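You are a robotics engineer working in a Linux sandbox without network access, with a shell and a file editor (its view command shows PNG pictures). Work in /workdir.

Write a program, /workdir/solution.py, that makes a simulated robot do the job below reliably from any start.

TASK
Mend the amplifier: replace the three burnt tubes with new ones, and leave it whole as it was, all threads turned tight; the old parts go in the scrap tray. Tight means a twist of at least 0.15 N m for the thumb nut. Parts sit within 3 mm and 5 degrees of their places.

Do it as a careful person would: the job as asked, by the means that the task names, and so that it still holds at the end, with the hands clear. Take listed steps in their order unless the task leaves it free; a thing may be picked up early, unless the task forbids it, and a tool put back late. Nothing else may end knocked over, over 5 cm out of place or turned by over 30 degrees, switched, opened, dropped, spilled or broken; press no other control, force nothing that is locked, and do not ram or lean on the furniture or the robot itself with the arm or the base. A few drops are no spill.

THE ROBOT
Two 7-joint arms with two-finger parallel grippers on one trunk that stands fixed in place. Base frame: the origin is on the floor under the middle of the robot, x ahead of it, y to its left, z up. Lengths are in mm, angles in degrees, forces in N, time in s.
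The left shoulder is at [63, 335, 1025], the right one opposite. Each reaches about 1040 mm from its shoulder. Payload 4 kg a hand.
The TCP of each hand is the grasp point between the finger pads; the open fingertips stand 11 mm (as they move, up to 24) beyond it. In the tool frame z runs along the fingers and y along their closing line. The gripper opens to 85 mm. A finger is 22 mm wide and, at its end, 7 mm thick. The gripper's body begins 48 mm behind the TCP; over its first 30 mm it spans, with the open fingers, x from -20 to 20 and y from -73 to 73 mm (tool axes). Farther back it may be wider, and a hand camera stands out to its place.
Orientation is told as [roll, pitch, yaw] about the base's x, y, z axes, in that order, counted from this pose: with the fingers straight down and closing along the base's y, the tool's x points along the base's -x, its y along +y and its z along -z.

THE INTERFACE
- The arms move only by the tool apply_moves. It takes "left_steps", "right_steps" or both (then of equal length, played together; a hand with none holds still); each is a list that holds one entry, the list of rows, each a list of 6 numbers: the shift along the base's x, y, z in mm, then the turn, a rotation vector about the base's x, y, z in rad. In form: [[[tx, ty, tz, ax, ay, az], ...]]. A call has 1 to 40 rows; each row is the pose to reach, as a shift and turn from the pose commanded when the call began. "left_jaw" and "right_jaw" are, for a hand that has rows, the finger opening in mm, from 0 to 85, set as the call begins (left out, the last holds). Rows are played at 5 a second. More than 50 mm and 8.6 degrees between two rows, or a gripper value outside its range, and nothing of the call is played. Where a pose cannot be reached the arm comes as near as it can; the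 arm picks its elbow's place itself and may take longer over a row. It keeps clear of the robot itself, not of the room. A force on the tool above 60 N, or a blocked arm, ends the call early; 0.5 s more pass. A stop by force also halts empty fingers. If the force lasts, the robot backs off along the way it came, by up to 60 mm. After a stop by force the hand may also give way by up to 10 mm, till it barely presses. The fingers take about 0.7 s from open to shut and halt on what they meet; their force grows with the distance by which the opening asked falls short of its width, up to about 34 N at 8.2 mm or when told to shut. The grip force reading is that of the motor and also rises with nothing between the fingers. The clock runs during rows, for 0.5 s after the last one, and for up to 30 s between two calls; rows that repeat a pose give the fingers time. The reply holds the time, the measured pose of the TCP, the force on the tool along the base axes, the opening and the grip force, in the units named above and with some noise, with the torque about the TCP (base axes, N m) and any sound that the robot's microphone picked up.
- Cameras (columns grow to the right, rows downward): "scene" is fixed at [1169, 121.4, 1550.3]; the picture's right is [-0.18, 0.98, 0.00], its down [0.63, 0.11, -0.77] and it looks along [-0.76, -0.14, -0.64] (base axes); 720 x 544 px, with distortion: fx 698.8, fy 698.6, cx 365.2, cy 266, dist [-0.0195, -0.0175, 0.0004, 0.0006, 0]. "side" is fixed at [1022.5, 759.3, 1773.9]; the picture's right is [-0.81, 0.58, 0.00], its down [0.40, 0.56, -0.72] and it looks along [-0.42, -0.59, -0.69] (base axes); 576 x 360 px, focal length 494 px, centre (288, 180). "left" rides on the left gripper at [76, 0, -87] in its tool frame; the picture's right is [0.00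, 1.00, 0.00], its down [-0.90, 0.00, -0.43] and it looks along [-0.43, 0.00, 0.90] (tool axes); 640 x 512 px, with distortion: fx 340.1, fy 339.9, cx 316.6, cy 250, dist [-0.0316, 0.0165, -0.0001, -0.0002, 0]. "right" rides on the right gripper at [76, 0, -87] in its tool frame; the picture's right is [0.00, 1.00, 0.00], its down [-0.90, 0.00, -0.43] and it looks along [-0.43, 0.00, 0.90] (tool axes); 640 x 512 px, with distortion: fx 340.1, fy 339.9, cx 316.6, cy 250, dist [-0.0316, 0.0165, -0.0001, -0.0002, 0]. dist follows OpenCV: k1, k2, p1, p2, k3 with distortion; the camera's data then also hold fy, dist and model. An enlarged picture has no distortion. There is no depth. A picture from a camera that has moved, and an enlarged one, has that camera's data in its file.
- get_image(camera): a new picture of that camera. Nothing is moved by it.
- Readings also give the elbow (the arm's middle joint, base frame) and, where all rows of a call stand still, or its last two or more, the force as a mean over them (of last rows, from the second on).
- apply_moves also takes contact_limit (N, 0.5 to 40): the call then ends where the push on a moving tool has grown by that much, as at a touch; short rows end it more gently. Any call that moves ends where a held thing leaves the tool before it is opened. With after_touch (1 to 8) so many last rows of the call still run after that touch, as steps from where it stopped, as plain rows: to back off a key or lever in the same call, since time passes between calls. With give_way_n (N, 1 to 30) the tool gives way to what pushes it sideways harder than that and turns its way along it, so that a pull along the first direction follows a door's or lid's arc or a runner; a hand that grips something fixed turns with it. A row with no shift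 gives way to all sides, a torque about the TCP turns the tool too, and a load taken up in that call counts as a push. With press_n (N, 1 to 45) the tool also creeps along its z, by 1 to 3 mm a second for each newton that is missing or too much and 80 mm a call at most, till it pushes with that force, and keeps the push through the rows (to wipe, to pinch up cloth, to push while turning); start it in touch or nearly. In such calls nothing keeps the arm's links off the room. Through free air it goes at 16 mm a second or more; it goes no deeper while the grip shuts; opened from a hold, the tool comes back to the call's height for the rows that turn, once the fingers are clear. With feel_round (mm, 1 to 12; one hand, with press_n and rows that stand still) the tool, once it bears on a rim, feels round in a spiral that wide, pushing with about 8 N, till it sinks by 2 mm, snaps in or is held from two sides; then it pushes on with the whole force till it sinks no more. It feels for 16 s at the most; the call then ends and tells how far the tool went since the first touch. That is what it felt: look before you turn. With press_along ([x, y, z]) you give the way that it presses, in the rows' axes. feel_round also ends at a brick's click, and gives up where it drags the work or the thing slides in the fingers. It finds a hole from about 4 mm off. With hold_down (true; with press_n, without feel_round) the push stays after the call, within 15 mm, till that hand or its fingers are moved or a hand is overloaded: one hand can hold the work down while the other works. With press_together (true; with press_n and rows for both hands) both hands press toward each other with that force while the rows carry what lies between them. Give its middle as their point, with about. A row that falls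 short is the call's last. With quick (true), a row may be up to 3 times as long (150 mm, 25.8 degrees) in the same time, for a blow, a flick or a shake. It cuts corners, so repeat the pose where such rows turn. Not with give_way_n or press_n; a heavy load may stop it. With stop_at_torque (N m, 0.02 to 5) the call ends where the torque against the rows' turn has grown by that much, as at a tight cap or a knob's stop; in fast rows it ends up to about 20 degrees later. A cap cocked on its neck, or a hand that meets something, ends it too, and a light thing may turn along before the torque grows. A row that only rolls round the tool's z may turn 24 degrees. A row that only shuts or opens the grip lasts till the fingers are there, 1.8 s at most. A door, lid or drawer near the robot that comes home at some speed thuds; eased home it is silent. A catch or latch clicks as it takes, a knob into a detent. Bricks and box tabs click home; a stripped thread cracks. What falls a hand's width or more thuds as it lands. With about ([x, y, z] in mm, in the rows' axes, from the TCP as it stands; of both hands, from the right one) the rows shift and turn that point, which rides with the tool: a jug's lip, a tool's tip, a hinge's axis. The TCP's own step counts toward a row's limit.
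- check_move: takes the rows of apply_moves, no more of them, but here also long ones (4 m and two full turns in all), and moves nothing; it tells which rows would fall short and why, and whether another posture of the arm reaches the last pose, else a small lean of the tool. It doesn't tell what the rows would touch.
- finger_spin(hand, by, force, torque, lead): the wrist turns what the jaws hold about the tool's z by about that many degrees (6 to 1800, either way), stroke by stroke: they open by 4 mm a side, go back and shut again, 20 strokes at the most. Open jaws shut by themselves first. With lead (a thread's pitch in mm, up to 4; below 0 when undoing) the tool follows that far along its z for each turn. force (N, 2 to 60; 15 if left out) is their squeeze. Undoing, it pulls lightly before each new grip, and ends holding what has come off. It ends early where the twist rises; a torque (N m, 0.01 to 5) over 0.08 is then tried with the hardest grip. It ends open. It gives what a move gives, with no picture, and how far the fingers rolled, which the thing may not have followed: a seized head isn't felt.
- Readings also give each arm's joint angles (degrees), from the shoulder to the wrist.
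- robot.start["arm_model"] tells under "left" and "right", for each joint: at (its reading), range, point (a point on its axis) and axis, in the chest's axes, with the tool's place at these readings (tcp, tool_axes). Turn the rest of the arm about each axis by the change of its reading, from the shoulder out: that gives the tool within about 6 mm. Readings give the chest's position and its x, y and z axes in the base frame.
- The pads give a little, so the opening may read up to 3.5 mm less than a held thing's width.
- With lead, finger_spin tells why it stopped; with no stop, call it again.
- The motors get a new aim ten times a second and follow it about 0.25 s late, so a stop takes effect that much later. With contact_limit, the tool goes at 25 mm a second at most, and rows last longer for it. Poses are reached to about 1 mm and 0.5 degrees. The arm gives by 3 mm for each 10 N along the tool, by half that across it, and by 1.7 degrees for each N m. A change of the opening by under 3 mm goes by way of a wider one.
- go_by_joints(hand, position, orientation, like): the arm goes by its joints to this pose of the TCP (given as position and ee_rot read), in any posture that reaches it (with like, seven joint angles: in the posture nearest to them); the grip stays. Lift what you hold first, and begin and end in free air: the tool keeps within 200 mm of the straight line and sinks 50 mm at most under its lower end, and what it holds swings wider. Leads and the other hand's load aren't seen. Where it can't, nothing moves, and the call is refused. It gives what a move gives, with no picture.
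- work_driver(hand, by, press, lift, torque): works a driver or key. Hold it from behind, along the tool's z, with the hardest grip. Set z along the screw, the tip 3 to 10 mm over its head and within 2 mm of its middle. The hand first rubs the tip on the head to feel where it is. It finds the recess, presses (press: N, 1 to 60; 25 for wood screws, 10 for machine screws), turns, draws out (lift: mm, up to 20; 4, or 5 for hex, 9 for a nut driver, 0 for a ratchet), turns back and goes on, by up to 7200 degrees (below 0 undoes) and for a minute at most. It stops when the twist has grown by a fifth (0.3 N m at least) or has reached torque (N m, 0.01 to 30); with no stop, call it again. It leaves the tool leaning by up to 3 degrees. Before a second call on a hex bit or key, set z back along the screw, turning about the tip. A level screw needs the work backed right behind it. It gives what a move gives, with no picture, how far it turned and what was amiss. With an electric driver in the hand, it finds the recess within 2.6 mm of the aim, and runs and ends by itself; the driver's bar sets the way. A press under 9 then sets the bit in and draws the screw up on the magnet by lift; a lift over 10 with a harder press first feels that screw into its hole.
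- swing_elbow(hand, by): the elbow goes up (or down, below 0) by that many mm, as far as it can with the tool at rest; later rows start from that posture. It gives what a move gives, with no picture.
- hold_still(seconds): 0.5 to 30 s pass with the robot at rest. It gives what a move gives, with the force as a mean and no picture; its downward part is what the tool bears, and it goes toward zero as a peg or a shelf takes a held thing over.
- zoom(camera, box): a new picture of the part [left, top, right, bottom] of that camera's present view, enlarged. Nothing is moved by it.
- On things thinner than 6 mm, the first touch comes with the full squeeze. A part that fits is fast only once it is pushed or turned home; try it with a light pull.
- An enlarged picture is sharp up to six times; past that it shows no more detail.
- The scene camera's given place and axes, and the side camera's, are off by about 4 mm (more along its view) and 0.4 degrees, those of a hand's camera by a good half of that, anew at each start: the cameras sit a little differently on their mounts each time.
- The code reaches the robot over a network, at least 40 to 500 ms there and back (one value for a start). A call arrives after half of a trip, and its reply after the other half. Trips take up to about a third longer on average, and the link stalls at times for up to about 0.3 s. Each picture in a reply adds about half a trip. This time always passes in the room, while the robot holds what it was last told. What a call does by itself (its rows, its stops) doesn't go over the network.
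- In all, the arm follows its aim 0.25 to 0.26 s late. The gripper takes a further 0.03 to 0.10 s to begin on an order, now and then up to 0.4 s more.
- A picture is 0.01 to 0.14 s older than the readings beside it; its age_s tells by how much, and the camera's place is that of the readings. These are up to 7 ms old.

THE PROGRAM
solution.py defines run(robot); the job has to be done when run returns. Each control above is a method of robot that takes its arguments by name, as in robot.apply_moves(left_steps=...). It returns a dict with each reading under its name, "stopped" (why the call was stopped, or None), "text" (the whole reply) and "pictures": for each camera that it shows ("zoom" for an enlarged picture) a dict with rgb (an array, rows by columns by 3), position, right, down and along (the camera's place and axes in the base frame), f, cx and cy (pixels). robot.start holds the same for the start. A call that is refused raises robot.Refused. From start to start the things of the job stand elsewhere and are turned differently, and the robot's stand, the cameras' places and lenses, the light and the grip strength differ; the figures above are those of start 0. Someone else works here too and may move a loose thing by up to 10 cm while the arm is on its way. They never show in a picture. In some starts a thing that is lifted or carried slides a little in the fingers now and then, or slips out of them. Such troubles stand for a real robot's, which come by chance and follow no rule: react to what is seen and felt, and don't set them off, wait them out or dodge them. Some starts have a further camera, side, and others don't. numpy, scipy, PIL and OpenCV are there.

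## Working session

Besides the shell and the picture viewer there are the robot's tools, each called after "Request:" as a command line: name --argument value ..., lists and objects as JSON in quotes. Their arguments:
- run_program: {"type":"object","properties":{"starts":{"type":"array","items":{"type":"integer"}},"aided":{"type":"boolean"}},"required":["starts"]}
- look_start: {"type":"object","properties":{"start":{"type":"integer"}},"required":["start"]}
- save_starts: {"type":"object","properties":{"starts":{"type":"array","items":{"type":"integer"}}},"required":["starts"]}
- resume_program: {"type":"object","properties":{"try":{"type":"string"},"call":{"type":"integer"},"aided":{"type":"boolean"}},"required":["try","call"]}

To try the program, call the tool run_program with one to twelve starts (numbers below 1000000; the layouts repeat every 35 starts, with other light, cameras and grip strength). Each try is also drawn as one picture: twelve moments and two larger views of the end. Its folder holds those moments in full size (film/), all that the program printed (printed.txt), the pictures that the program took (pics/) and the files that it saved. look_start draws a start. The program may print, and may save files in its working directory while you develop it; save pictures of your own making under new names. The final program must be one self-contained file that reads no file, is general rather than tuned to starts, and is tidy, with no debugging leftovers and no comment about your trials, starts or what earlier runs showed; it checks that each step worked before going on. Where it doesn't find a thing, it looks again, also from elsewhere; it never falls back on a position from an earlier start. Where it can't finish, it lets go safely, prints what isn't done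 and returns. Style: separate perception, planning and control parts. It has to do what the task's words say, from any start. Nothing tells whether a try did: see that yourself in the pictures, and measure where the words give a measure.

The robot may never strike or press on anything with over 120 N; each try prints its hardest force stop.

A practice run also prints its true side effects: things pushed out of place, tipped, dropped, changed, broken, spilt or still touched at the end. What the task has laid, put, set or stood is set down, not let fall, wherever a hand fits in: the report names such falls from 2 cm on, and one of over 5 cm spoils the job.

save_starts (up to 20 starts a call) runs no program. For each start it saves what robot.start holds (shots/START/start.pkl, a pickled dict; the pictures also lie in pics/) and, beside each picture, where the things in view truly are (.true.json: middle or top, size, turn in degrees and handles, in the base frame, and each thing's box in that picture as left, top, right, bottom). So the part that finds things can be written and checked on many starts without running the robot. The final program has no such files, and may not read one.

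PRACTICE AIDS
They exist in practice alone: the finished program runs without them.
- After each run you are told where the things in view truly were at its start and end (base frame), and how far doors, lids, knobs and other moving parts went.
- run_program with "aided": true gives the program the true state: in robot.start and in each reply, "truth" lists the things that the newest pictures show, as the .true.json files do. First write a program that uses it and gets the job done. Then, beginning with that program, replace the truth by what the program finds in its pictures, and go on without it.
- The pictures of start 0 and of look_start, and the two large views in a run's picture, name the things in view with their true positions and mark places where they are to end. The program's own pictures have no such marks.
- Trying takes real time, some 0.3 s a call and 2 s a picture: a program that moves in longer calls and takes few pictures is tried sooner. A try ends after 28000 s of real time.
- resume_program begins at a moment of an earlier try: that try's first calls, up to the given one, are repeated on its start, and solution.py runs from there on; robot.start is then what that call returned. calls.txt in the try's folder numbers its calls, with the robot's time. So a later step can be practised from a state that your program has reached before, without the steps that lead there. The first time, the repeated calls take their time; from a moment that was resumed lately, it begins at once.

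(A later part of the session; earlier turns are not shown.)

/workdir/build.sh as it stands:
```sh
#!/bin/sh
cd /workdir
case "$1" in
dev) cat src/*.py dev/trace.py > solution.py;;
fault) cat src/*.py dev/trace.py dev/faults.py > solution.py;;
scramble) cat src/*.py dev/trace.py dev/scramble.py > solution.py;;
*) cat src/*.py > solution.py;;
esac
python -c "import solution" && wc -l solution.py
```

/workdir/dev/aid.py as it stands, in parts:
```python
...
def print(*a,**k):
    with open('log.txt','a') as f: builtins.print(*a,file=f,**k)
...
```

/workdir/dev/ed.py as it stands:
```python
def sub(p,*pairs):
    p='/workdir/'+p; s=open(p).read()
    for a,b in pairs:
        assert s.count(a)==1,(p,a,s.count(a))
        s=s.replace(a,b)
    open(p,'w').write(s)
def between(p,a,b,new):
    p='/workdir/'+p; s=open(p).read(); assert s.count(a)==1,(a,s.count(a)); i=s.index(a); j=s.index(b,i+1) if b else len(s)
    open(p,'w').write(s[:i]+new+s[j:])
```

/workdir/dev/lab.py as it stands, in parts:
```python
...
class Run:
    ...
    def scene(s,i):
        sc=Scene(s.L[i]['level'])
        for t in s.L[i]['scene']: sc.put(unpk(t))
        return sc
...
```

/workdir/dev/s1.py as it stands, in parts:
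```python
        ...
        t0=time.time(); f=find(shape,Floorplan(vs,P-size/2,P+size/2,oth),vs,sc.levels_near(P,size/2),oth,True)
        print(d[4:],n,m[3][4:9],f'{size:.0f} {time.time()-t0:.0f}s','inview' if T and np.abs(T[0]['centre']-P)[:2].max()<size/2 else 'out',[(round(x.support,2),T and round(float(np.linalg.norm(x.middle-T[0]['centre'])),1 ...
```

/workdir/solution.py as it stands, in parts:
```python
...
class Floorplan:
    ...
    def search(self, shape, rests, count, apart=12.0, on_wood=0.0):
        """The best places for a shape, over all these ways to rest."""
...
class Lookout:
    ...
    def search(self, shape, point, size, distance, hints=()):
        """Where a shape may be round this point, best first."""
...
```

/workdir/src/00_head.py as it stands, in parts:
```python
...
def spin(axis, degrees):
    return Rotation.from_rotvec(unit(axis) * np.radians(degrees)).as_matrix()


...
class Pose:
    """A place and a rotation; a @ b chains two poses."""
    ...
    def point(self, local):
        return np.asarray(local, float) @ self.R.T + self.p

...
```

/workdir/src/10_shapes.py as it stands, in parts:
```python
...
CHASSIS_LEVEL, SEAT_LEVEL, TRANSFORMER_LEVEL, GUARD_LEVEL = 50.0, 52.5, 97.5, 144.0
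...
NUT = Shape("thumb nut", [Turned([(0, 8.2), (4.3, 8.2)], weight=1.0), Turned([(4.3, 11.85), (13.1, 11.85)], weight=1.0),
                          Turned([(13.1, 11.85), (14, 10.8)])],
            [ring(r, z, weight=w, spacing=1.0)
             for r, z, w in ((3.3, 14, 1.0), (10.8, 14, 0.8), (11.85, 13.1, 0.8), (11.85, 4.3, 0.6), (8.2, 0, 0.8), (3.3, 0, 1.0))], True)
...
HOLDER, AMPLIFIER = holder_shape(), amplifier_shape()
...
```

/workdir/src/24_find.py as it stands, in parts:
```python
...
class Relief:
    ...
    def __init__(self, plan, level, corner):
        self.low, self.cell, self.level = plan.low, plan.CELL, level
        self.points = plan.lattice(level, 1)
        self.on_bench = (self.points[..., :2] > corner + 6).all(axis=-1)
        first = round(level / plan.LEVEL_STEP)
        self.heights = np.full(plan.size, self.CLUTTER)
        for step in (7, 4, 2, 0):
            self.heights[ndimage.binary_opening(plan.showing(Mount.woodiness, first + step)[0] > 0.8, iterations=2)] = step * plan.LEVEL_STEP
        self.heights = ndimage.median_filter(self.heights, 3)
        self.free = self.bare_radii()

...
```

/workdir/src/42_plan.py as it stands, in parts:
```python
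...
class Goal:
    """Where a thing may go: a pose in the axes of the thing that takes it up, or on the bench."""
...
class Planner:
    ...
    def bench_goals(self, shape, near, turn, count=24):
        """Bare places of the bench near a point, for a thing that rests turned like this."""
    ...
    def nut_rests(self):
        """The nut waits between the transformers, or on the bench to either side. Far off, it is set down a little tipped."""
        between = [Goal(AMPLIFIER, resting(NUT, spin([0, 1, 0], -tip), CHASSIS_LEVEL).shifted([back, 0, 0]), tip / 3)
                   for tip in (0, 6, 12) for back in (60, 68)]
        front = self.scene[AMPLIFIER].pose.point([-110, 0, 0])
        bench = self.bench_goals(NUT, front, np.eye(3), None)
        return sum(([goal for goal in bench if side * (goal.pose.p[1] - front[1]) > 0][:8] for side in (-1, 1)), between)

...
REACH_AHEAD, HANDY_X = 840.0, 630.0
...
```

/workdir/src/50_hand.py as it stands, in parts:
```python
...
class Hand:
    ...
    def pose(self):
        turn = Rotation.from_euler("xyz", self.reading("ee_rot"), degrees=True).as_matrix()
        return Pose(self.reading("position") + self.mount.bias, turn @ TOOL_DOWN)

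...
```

```bash
cd /workdir && cat > /tmp/p.py <<'EOF'
exec(open('/workdir/dev/ed.py').read())
between('src/42_plan.py','    def nut_rests(self):','    def places_aside','''    def nut_rests(self):
        """The nut waits between the transformers, or on the bench to either side; set down tipped, it may go farther off."""
        goals = [Goal(AMPLIFIER, Pose([back, 0, CHASSIS_LEVEL])) for back in (60, 68)]
        front = self.scene[AMPLIFIER].pose.point([-110, 0, 0])
        for tip in (0, 12):
            bench = [Goal(None, goal.pose, goal.cost + tip / 10) for goal in self.bench_goals(NUT, front, spin([0, 1, 0], -tip), None)]
            for side in (-1, 1):
                goals += [goal for goal in bench if side * (goal.pose.p[1] - front[1]) > 0][:12]
        return goals

''')
EOF
python /tmp/p.py
(python dev/e4.py 026_start33 018_start68 024_start719 019_start45 024_start702 026_start19 > /tmp/a4.txt 2>&1 & python dev/e4.py 020_start47 018_start69 018_start44 019_start81 024_start61 024_start700 > /tmp/b4.txt 2>&1; wait); cat /tmp/a4.txt /tmp/b4.txt | sed 's/np.float64//g'
```

```text
026_start33 [654. -56.] 26 ((-1.0), (3.9), False, array([612., 152., 827.]), (4.0)) [(0, 12), (3, 12), 12, (799.6)]
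018_start68 [655. -56.] 26 ((-1.0), (3.9), False, array([612., 152., 827.]), (3.9)) [(0, 12), (3, 12), 12, (799.8)]
024_start719 [652. -52.] 26 ((-1.0), (3.8), False, array([612., 156., 827.]), (5.4)) [(0, 12), (3, 12), 12, (799.5)]
019_start45 [ 661. -115.] 28 ((-1.0), (2.7), True, array([ 728., -102.,  876.]), (5.7)) [(0, 12), (0, 12), 0, (849.9)]
024_start702 [630. -24.] 34 ((1.0), (3.8), False, array([616., 256., 826.]), (2.7)) [(0, 12), (3, 12), 0, (800.2)]
026_start19 [651. -52.] 28 ((-1.0), (3.7), False, array([612., 156., 827.]), (5.5)) ['power tube', (0, 0), (3, 0), 12, (800.0)]
020_start47 [622. -31.] 30 ((1.0), (4.1), False, array([616., 249., 826.]), (2.2)) [(0, 0), (0, 0), 0, (800.3)]
018_start69 [621.  -6.] 26 ((1.0), (3.8), False, array([616., 418., 827.]), (3.0)) [(0, 0), (3, 0), 0, (800.8)]
018_start44 [623. -83.] 37 ((-1.0), (2.0), True, array([691., -89., 877.]), (3.8)) [(0, 0), (0, 0), 0, (850.8)]
019_start81 [609. -30.] 41 ((-1.0), (2.1), False, array([ 544., -218.,  827.]), (3.9)) [(0, 0), (0, 0), 0, (800.8)]
024_start61 [606. -45.] 26 ((-1.0), (2.0), True, array([672., -31., 876.]), (4.2)) [(0, 0), (0, 0), 0, (849.6)]
024_start700 [601. -10.] 26 ((1.0), (2.6), False, array([616., 378., 827.]), (3.0)) [(0, 0), (0, 0), 0, (801.0)]
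```

```bash
cd /workdir && sed -i 's/> corner + 6).all/> corner + self.cell).all/' src/24_find.py
(python dev/e4.py 026_start33 018_start68 024_start719 019_start45 024_start702 026_start19 > /tmp/a4.txt 2>&1 & python dev/e4.py 020_start47 018_start69 018_start44 019_start81 024_start61 024_start700 > /tmp/b4.txt 2>&1; wait); cat /tmp/a4.txt /tmp/b4.txt | sed 's/np.float64//g'; cat src/00_head.py | sed -n 1,40p; python -m pyflakes solution.py 2>&1 | head
```

```text
026_start33 [654. -56.] 28 ((-1.0), (3.9), False, array([612., 152., 827.]), (4.0)) [(0, 0), (3, 0), 12, (799.6)]
018_start68 [655. -56.] 26 ((-1.0), (3.9), False, array([612., 152., 827.]), (3.9)) [(0, 12), (3, 12), 12, (799.8)]
024_start719 [652. -52.] 26 ((-1.0), (3.8), True, array([711., -59., 875.]), (7.0)) [(0, 12), (3, 12), 0, (849.5)]
019_start45 [ 661. -115.] 40 ((-1.0), (2.7), True, array([ 728., -102.,  876.]), (5.7)) [(0, 12), (0, 0), 0, (849.9)]
024_start702 [630. -24.] 34 ((1.0), (3.8), False, array([616., 256., 826.]), (2.7)) [(0, 12), (3, 12), 0, (800.2)]
026_start19 [651. -52.] 46 ((-1.0), (3.7), True, array([711., -59., 876.]), (7.0)) ['power tube', (0, 0), (3, 0), 0, (850.0)]
020_start47 [622. -31.] 32 ((1.0), (4.1), False, array([616., 249., 826.]), (2.2)) [(0, 0), (0, 0), 0, (800.3)]
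018_start69 [621.  -6.] 26 ((1.0), (3.8), False, array([616., 418., 827.]), (3.0)) [(0, 0), (3, 0), 0, (800.8)]
018_start44 [623. -83.] 37 ((-1.0), (2.0), True, array([691., -89., 877.]), (3.8)) [(0, 0), (0, 0), 0, (850.8)]
019_start81 [609. -30.] 41 ((-1.0), (2.1), False, array([ 544., -218.,  827.]), (3.9)) [(0, 0), (0, 0), 0, (800.8)]
024_start61 [606. -45.] 26 ((-1.0), (2.0), True, array([672., -31., 876.]), (4.2)) [(0, 0), (0, 0), 0, (849.6)]
024_start700 [601. -10.] 26 ((1.0), (2.6), False, array([616., 378., 827.]), (3.0)) [(0, 0), (0, 0), 0, (801.0)]
"""Mend a tube amplifier with a two-armed robot.

The thumb nut and the tube guard come off, the three burnt tubes go to the scrap tray, the new
tubes go into their sockets, and guard and nut go back on. Lengths are in mm, angles in degrees.

The file has five parts: geometry, the shapes of the parts, perception, planning and control.
"""
import contextlib
import functools
import itertools

import cv2
import numpy as np
from scipy import ndimage
from scipy.spatial.transform import Rotation

# ======================================================================================
# Geometry
# ======================================================================================

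UP = np.array([0.0, 0.0, 1.0])
TOOL_DOWN = np.diag([-1.0, 1.0, -1.0])


def unit(v):
    v = np.asarray(v, float)
    return v / np.maximum(np.linalg.norm(v, axis=-1, keepdims=True), 1e-12)


def spin(axis, degrees):
    return Rotation.from_rotvec(unit(axis) * np.radians(degrees)).as_matrix()


def yawed(degrees):
    return spin(UP, degrees)


def heading(degrees):
    return np.array([np.cos(np.radians(degrees)), np.sin(np.radians(degrees)), 0.0])
python3.13: No module named pyflakes
```

```bash
cd /workdir && cat > /tmp/p.py <<'EOF'
exec(open('/workdir/dev/ed.py').read())
sub('src/42_plan.py',('''        goals = [Goal(AMPLIFIER, Pose([back, 0, CHASSIS_LEVEL])) for back in (60, 68)]
        front = self.scene[AMPLIFIER].pose.point([-110, 0, 0])
''','''        base = self.scene[AMPLIFIER].pose
        goals = [Goal(AMPLIFIER, Pose([back, 0, CHASSIS_LEVEL]), max(0.0, base.p[0] - HANDY_X) / 4) for back in (60, 68)]
        front = base.point([-110, 0, 0])
'''))
EOF
python /tmp/p.py
(python dev/e4.py 026_start33 018_start68 024_start719 > /tmp/a4.txt 2>&1 & python dev/e4.py 019_start45 024_start702 026_start19 > /tmp/b4.txt 2>&1; wait); cat /tmp/a4.txt /tmp/b4.txt | sed 's/np.float64//g'; ./build.sh
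python - <<'EOF'
import ast,re
src=open('/workdir/solution.py').read(); t=ast.parse(src)
names=set()
for n in ast.walk(t):
    if isinstance(n,(ast.FunctionDef,ast.ClassDef)): names.add(n.name)
    if isinstance(n,ast.Name) and isinstance(n.ctx,ast.Store): names.add(n.id)
    if isinstance(n,ast.Attribute) and isinstance(n.ctx,ast.Store): names.add(n.attr)
print('unused:',[n for n in names if len(re.findall(r'\b'+n+r'\b',src))==1])
print([l for l in src.split('\n') if re.search(r'truth|open\(|pickle|debug|trial|start \d|run \d|TODO',l)])
print(max(len(l) for l in src.split('\n')))
EOF
grep -n "#" solution.py | grep -v "# ===\|# ----" | head -30
```

```text
026_start33 [654. -56.] 28 ((-1.0), (3.9), False, array([612., 152., 827.]), (4.0)) [(0, 0), (3, 0), 12, (799.6)]
018_start68 [655. -56.] 26 ((-1.0), (3.9), False, array([612., 152., 827.]), (3.9)) [(0, 12), (3, 12), 12, (799.8)]
024_start719 [652. -52.] 26 ((-1.0), (3.8), False, array([576., -24., 827.]), (4.7)) [(0, 12), (3, 12), 12, (799.5)]
019_start45 [ 661. -115.] 40 ((-1.0), (2.7), False, array([648.,  93., 827.]), (3.6)) [(0, 12), (0, 0), 12, (799.9)]
024_start702 [630. -24.] 34 ((1.0), (3.8), False, array([616., 256., 826.]), (2.7)) [(0, 12), (3, 12), 0, (800.2)]
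026_start19 [651. -52.] 46 ((-1.0), (3.7), False, array([ 580., -240.,  826.]), (4.6)) ['power tube', (0, 0), (3, 0), 0, (800.0)]
2389 solution.py
unused: ['__getitem__', '__contains__', '__matmul__']
[]
159
18:# Geometry
120:# Shapes of the parts
122:# An edge is a row of seven numbers: a point, the edge's direction there, and a weight.
421:# Perception
1081:# Planning
1295:# How far over the middle of the picture a target lies.
1523:# The guard waits on the transformers, a little askew so that one of its flanges stands on each.
1528:# Control
1761:    # A camera's place (x, y, z), the tool's yaw and its lean; y counts from the shoulder or from the stud.
```

```bash
cd /workdir && sed -n 40,116p src/00_head.py; sed -n 1,30p src/20_view.py; sed -n 69,150p src/20_view.py; sed -n 196,276p src/20_view.py
```

```text
def bearing(v):
    return float(np.degrees(np.arctan2(v[1], v[0])))


def wrapped(degrees):
    return (degrees + 180.0) % 360.0 - 180.0


def angle_between(a, b):
    return float(np.degrees(np.arccos(np.clip(unit(a) @ unit(b), -1.0, 1.0))))


def rotvec(rotation):
    return Rotation.from_matrix(rotation).as_rotvec()


def from_rotvec(v):
    return Rotation.from_rotvec(v).as_matrix()


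def turn_onto(a, b):
    """The smallest rotation that takes direction a to direction b."""
    return spin(np.cross(a, b) + 1e-12, angle_between(a, b))


def tool_axes(yaw, lean=0.0):
    """Tool axes at this yaw. A positive lean points the fingers ahead and lowers the camera."""
    return yawed(yaw) @ spin([0, 1, 0], -lean) @ TOOL_DOWN


class Pose:
    """A place and a rotation; a @ b chains two poses."""

    def __init__(self, p, R=None):
        self.p = np.array(p, float)
        self.R = np.eye(3) if R is None else np.array(R, float)

    def __matmul__(self, other):
        return Pose(self.p + self.R @ other.p, self.R @ other.R)

    def inverse(self):
        return Pose(-self.R.T @ self.p, self.R.T)

    def point(self, local):
        return np.asarray(local, float) @ self.R.T + self.p

    def local(self, point):
        return (np.asarray(point, float) - self.p) @ self.R

    def shifted(self, shift):
        return Pose(self.p + shift, self.R)

    def raised(self, height):
        return self.shifted(UP * height)

    def at_height(self, z):
        return self.raised(z - self.p[2])

    def toward(self, other, share):
        return Pose(self.p + (other.p - self.p) * share,
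                    from_rotvec(rotvec(other.R @ self.R.T) * share) @ self.R)

    def gap(self, other):
        """Distance and angle to another pose."""
        return (float(np.linalg.norm(other.p - self.p)),
                float(np.degrees(np.linalg.norm(rotvec(other.R @ self.R.T)))))

    @property
    def axis(self):
        return self.R[:, 2]

    @property
    def yaw(self):
        return bearing(self.R[:, 0])



# ======================================================================================
# Perception
# ======================================================================================

CAMERA_ON_TOOL = Pose([76.0, 0.0, -87.0], np.array([[0, 1, 0], [-0.9024, 0, -0.431], [-0.431, 0, 0.9024]]).T)
FOCAL_LENGTH, PICTURE_SIZE = 340.0, np.array([640.0, 512.0])
BENCH_LEVEL = 800.0


def sample(image, uv):
    """The image's values at these pixel places; zero outside."""
    flat = np.asarray(uv, np.float32).reshape(-1, 2)
    rows = max(1, -(-len(flat) // 4096))
    padded = np.zeros((rows * 4096 if rows > 1 else max(len(flat), 1), 2), np.float32)
    padded[:len(flat)] = flat
    values = cv2.remap(image, padded.reshape(rows, -1, 2), None, cv2.INTER_LINEAR, borderMode=cv2.BORDER_CONSTANT)
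    return values.reshape(-1, *image.shape[2:])[:len(flat)].reshape(np.shape(uv)[:-1] + image.shape[2:])


def tint(rgb):
    """Brightness, warmth (red over blue) and greenness of colours."""
    red, green, blue = np.moveaxis(np.asarray(rgb, np.float32), -1, 0)
    total = red + blue + 10
    return (red + green + blue) / 3, (red - blue) / total, (green - (red + blue) / 2) / total


class Mount:
    """What is learnt about a hand's camera: how it sits, and how the bench's wood looks to it."""

    @property
    def tool(self):
        return self.given.shifted(self.mount.bias) @ CAMERA_ON_TOOL.inverse()

    def project(self, points):
        local = self.camera.local(points)
        depth = np.maximum(local[..., 2], 1e-3)
        xy = np.clip(local[..., :2] / depth[..., None], -3, 3)
        square = np.minimum((xy ** 2).sum(axis=-1, keepdims=True), 2.0)
        return self.centre + self.f * xy * (1 + self.bend[0] * square + self.bend[1] * square ** 2), depth

    def clear(self):
        """One where the picture shows the room, zero on the hand itself and at the picture's edge."""
        if "clear" not in self.cache:
            mask = np.ones(self.rgb.shape[:2], np.float32)
            for box in gripper(self.opening):
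                corners = np.maximum(Box(*zip(box.low - 1.0, box.high + 1.0)).corners(), [-99, -99, -80])
                if box.high[2] > -70:
                    uv = self.project(self.tool.point(corners))[0]
                    cv2.fillConvexPoly(mask, cv2.convexHull(np.round(uv).astype(np.int32)), 0.0)
            mask[[0, -1]] = mask[:, [0, -1]] = 0
            self.cache["clear"] = cv2.erode(mask, np.ones((5, 5)))
        return self.cache["clear"]

    def sees(self, points):
        return sample(self.clear(), self.project(points)[0]) > 0.99

    def colours(self, points):
        return sample(self.rgb, self.project(points)[0]).astype(float)

    def edge_field(self, blur):
        """For each pixel the edge's strength (0 to 1) as a vector at twice the angle of its normal."""
        blur = 2.0 ** (round(2 * np.log2(np.clip(blur, 0.7, 23.0))) / 2)
        if blur not in self.cache:
            image = cv2.GaussianBlur(self.rgb.astype(np.float32), (0, 0), blur)
            contrast = blur / (cv2.GaussianBlur(image.mean(axis=2), (0, 0), blur) + 50.0)
            gx, gy = (cv2.Scharr(image, cv2.CV_32F, *order, scale=1 / 32) for order in ((1, 0), (0, 1)))
            field = np.dstack([(gx * gx - gy * gy).mean(axis=2), (2 * gx * gy).mean(axis=2)])
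            field *= contrast[..., None] ** 2 * self.clear()[..., None]
            self.cache[blur] = field / np.sqrt(np.linalg.norm(field, axis=2, keepdims=True) + 1e-12)
        return self.cache[blur]

    def release(self):
        self.cache.clear()

    def meets(self, points, tangents, blur):
        """For each point, how clearly the picture has an edge of that direction within blur mm."""
        uv, depth = self.project(points)
        along = unit(self.project(points + 0.1 * tangents)[0] - uv)
        field = sample(self.edge_field(blur * self.f[0] / np.median(depth)), uv)
        size = np.linalg.norm(field, axis=-1) + 1e-9
        agree = (field[..., 0] * (along[..., 1] ** 2 - along[..., 0] ** 2) - 2 * field[..., 1] * along[..., 0] * along[..., 1]) / size
        return np.clip(agree, 0, 1) ** 3 * size / (size + 3 * FAINT_EDGE)

    def trace(self, edges, reach):
        """Look across each edge for the picture's edge. Gives the way looked, the distance and the trust."""
        points, tangents = edges[:, :3], edges[:, 3:6]
        uv, depth = self.project(points)
        across = unit(np.cross(tangents, points - self.camera.p))
        normal = unit(self.project(points + 0.1 * tangents)[0] - uv)[:, ::-1] * [-1, 1]
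        scale = ((self.project(points + 0.1 * across)[0] - uv) * normal).sum(axis=1) / 0.1
        pixel = float(np.median(1 / np.abs(scale)))
        width = max(reach / pixel, 1.5)
        step = width / 4
        offsets = np.arange(-8, 9) * step
        field = sample(self.edge_field(max(0.6 * step, 0.12 / pixel)), uv[:, None] + normal[:, None] * offsets[:, None])
        doubled = np.column_stack([normal[:, 0] ** 2 - normal[:, 1] ** 2, 2 * normal[:, 0] * normal[:, 1]])
        size = np.linalg.norm(field, axis=2) + 1e-9
        agree = np.clip((field * doubled[:, None]).sum(axis=2) / size, 0, 1)
        before, here, after = size[:, :-2], size[:, 1:-1], size[:, 2:]
        place = offsets[1:-1] + step * np.clip((after - before) / (2 * np.maximum(2 * here - before - after, 1e-9)), -1, 1)
        odds = ((here >= before) & (here > after)) * here ** 2 / (here ** 2 + FAINT_EDGE ** 2) * agree[:, 1:-1] ** 3
        odds = odds * np.exp(-2 * (place / width) ** 2)
        best = np.argmax(odds * np.sqrt(here), axis=1)[:, None]
        trust, distance = (np.take_along_axis(v, best, axis=1)[:, 0] for v in (odds, place / scale[:, None]))
        return across, distance, trust, 0.25 + 0.6 * pixel


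FAINT_EDGE = 0.015


def placed(edges, pose):
    return np.column_stack([pose.point(edges[:, :3]), edges[:, 3:6] @ pose.R.T, edges[:, 6]])


def nudged(pose, twist, hinge):
    """The pose shifted and turned by a twist that is told in the hinge's axes."""
    return hinge @ Pose(twist[:3], from_rotvec(twist[3:])) @ hinge.inverse() @ pose


def lever(points, across, hinge):
    """How far each point moves along its direction for each part of a twist about the hinge."""
    return np.column_stack([across @ hinge.R, np.cross(points - hinge.p, across) @ hinge.R])


ON_LEVEL = (30, 30, 0, 0, 0, 30)
MOUNT_SPREAD = np.array([1.5, 1.5, 5.0, *np.radians([0.2, 0.2, 0.2])])


def fit(thing, views, spread=ON_LEVEL, reaches=(6, 4, 2.5, 1.5, 1, 1), hinge=None, others=(), mount=None):
    """Move a thing till its outline lies on the pictures' edges.

    spread tells how far it may shift and turn along the hinge's axes. With a mount, the place of
    that camera is solved for too.
    """
    hinge = hinge or Pose(thing.middle)
    spread = np.r_[spread[:3], np.radians(spread[3:]), MOUNT_SPREAD * (mount is not None)]
    state = np.zeros(12)
    if mount:
        state[6:] = np.r_[mount.error.p, rotvec(mount.error.R)] / MOUNT_SPREAD
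    found = Thing(thing.shape, thing.pose)
    for count, reach in enumerate(reaches):
        if count % 3 == 0:
            outlines = [(view, found.outline(view, others)) for view in views]
            outlines = [(view, edges) for view, edges in outlines if len(edges) >= 8]
        if not outlines:
            return found
        rows = []
        for view, edges in outlines:
            edges = placed(edges, found.pose)
            across, distance, trust, noise = view.trace(edges, reach)
            moved = Pose(hinge.point(state[:3] * spread[:3]), hinge.R)
            slopes = np.column_stack([lever(edges[:, :3], across, moved), -lever(edges[:, :3], across, view.camera)])
            rows.append(np.column_stack([slopes * spread, distance, trust, edges[:, 6], noise + 0 * trust]))
        rows = np.vstack(rows)
        slopes, (distance, trust, weight, noise) = rows[:, :12], rows[:, 12:].T
        step, width = np.zeros(12), np.hypot(noise, reach / 2)
        for _ in range(4):
            firm = 0.1 * trust * weight / noise ** 2 / (1 + ((distance - slopes @ step) / width) ** 2)
            step = np.linalg.solve((slopes.T * firm) @ slopes + np.eye(12), slopes.T @ (firm * distance) - state)
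            width = np.maximum(0.6 * width, noise)
        state += step
        found = Thing(thing.shape, nudged(thing.pose, (state * spread)[:6], hinge), trust @ weight / (weight.sum() + 30))
        if mount:
            mount.error = Pose((state * spread)[6:9], from_rotvec((state * spread)[9:]))
    return found


def sweep(thing, views, hinge, ticks, others=(), count=4, blur=0.7):
    """Try a lattice of shifts and turns about the hinge; gives the few that suit the pictures best."""
    twists = np.stack(np.meshgrid(*[np.atleast_1d(t) for t in ticks], indexing="ij"), axis=-1).astype(float)
    flat = twists.reshape(-1, 6)
    flat[:, 3:] = np.radians(flat[:, 3:])
    turns, scores = hinge.R @ from_rotvec(flat[:, 3:]), np.zeros(len(flat))
    for view in views:
        edges = placed(thing.outline(view, others), hinge.inverse() @ thing.pose)
        edges = edges[::1 + len(edges) // 160]
        if len(edges):
            points = np.einsum("kij,nj->kni", turns, edges[:, :3]) + hinge.point(flat[:, None, :3])
            scores += view.meets(points, np.einsum("kij,nj->kni", turns, edges[:, 3:6]), blur) @ edges[:, 6]
    peaks = np.flatnonzero(ndimage.maximum_filter(scores.reshape(twists.shape[:-1]), 3).ravel() == scores)
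    return [Thing(thing.shape, nudged(thing.pose, flat[k], hinge)) for k in peaks[np.argsort(-scores[peaks])[:count]]]


def best_of(things):
    return max(things, key=lambda thing: thing.support, default=None)


def unless_beaten(first, rivals, share=0.88):
    """The first fit stands unless another one is clearly better."""
    best = best_of([first, *rivals])
    return first if first.support > share * best.support else best
```

```bash
cd /workdir && ./build.sh && cp -r src backup/src_027 && cp solution.py backup/solution_027.py && md5sum solution.py
```

```text
2389 solution.py
739a8b318f9fbf2bae3e791d401dade9  solution.py
```

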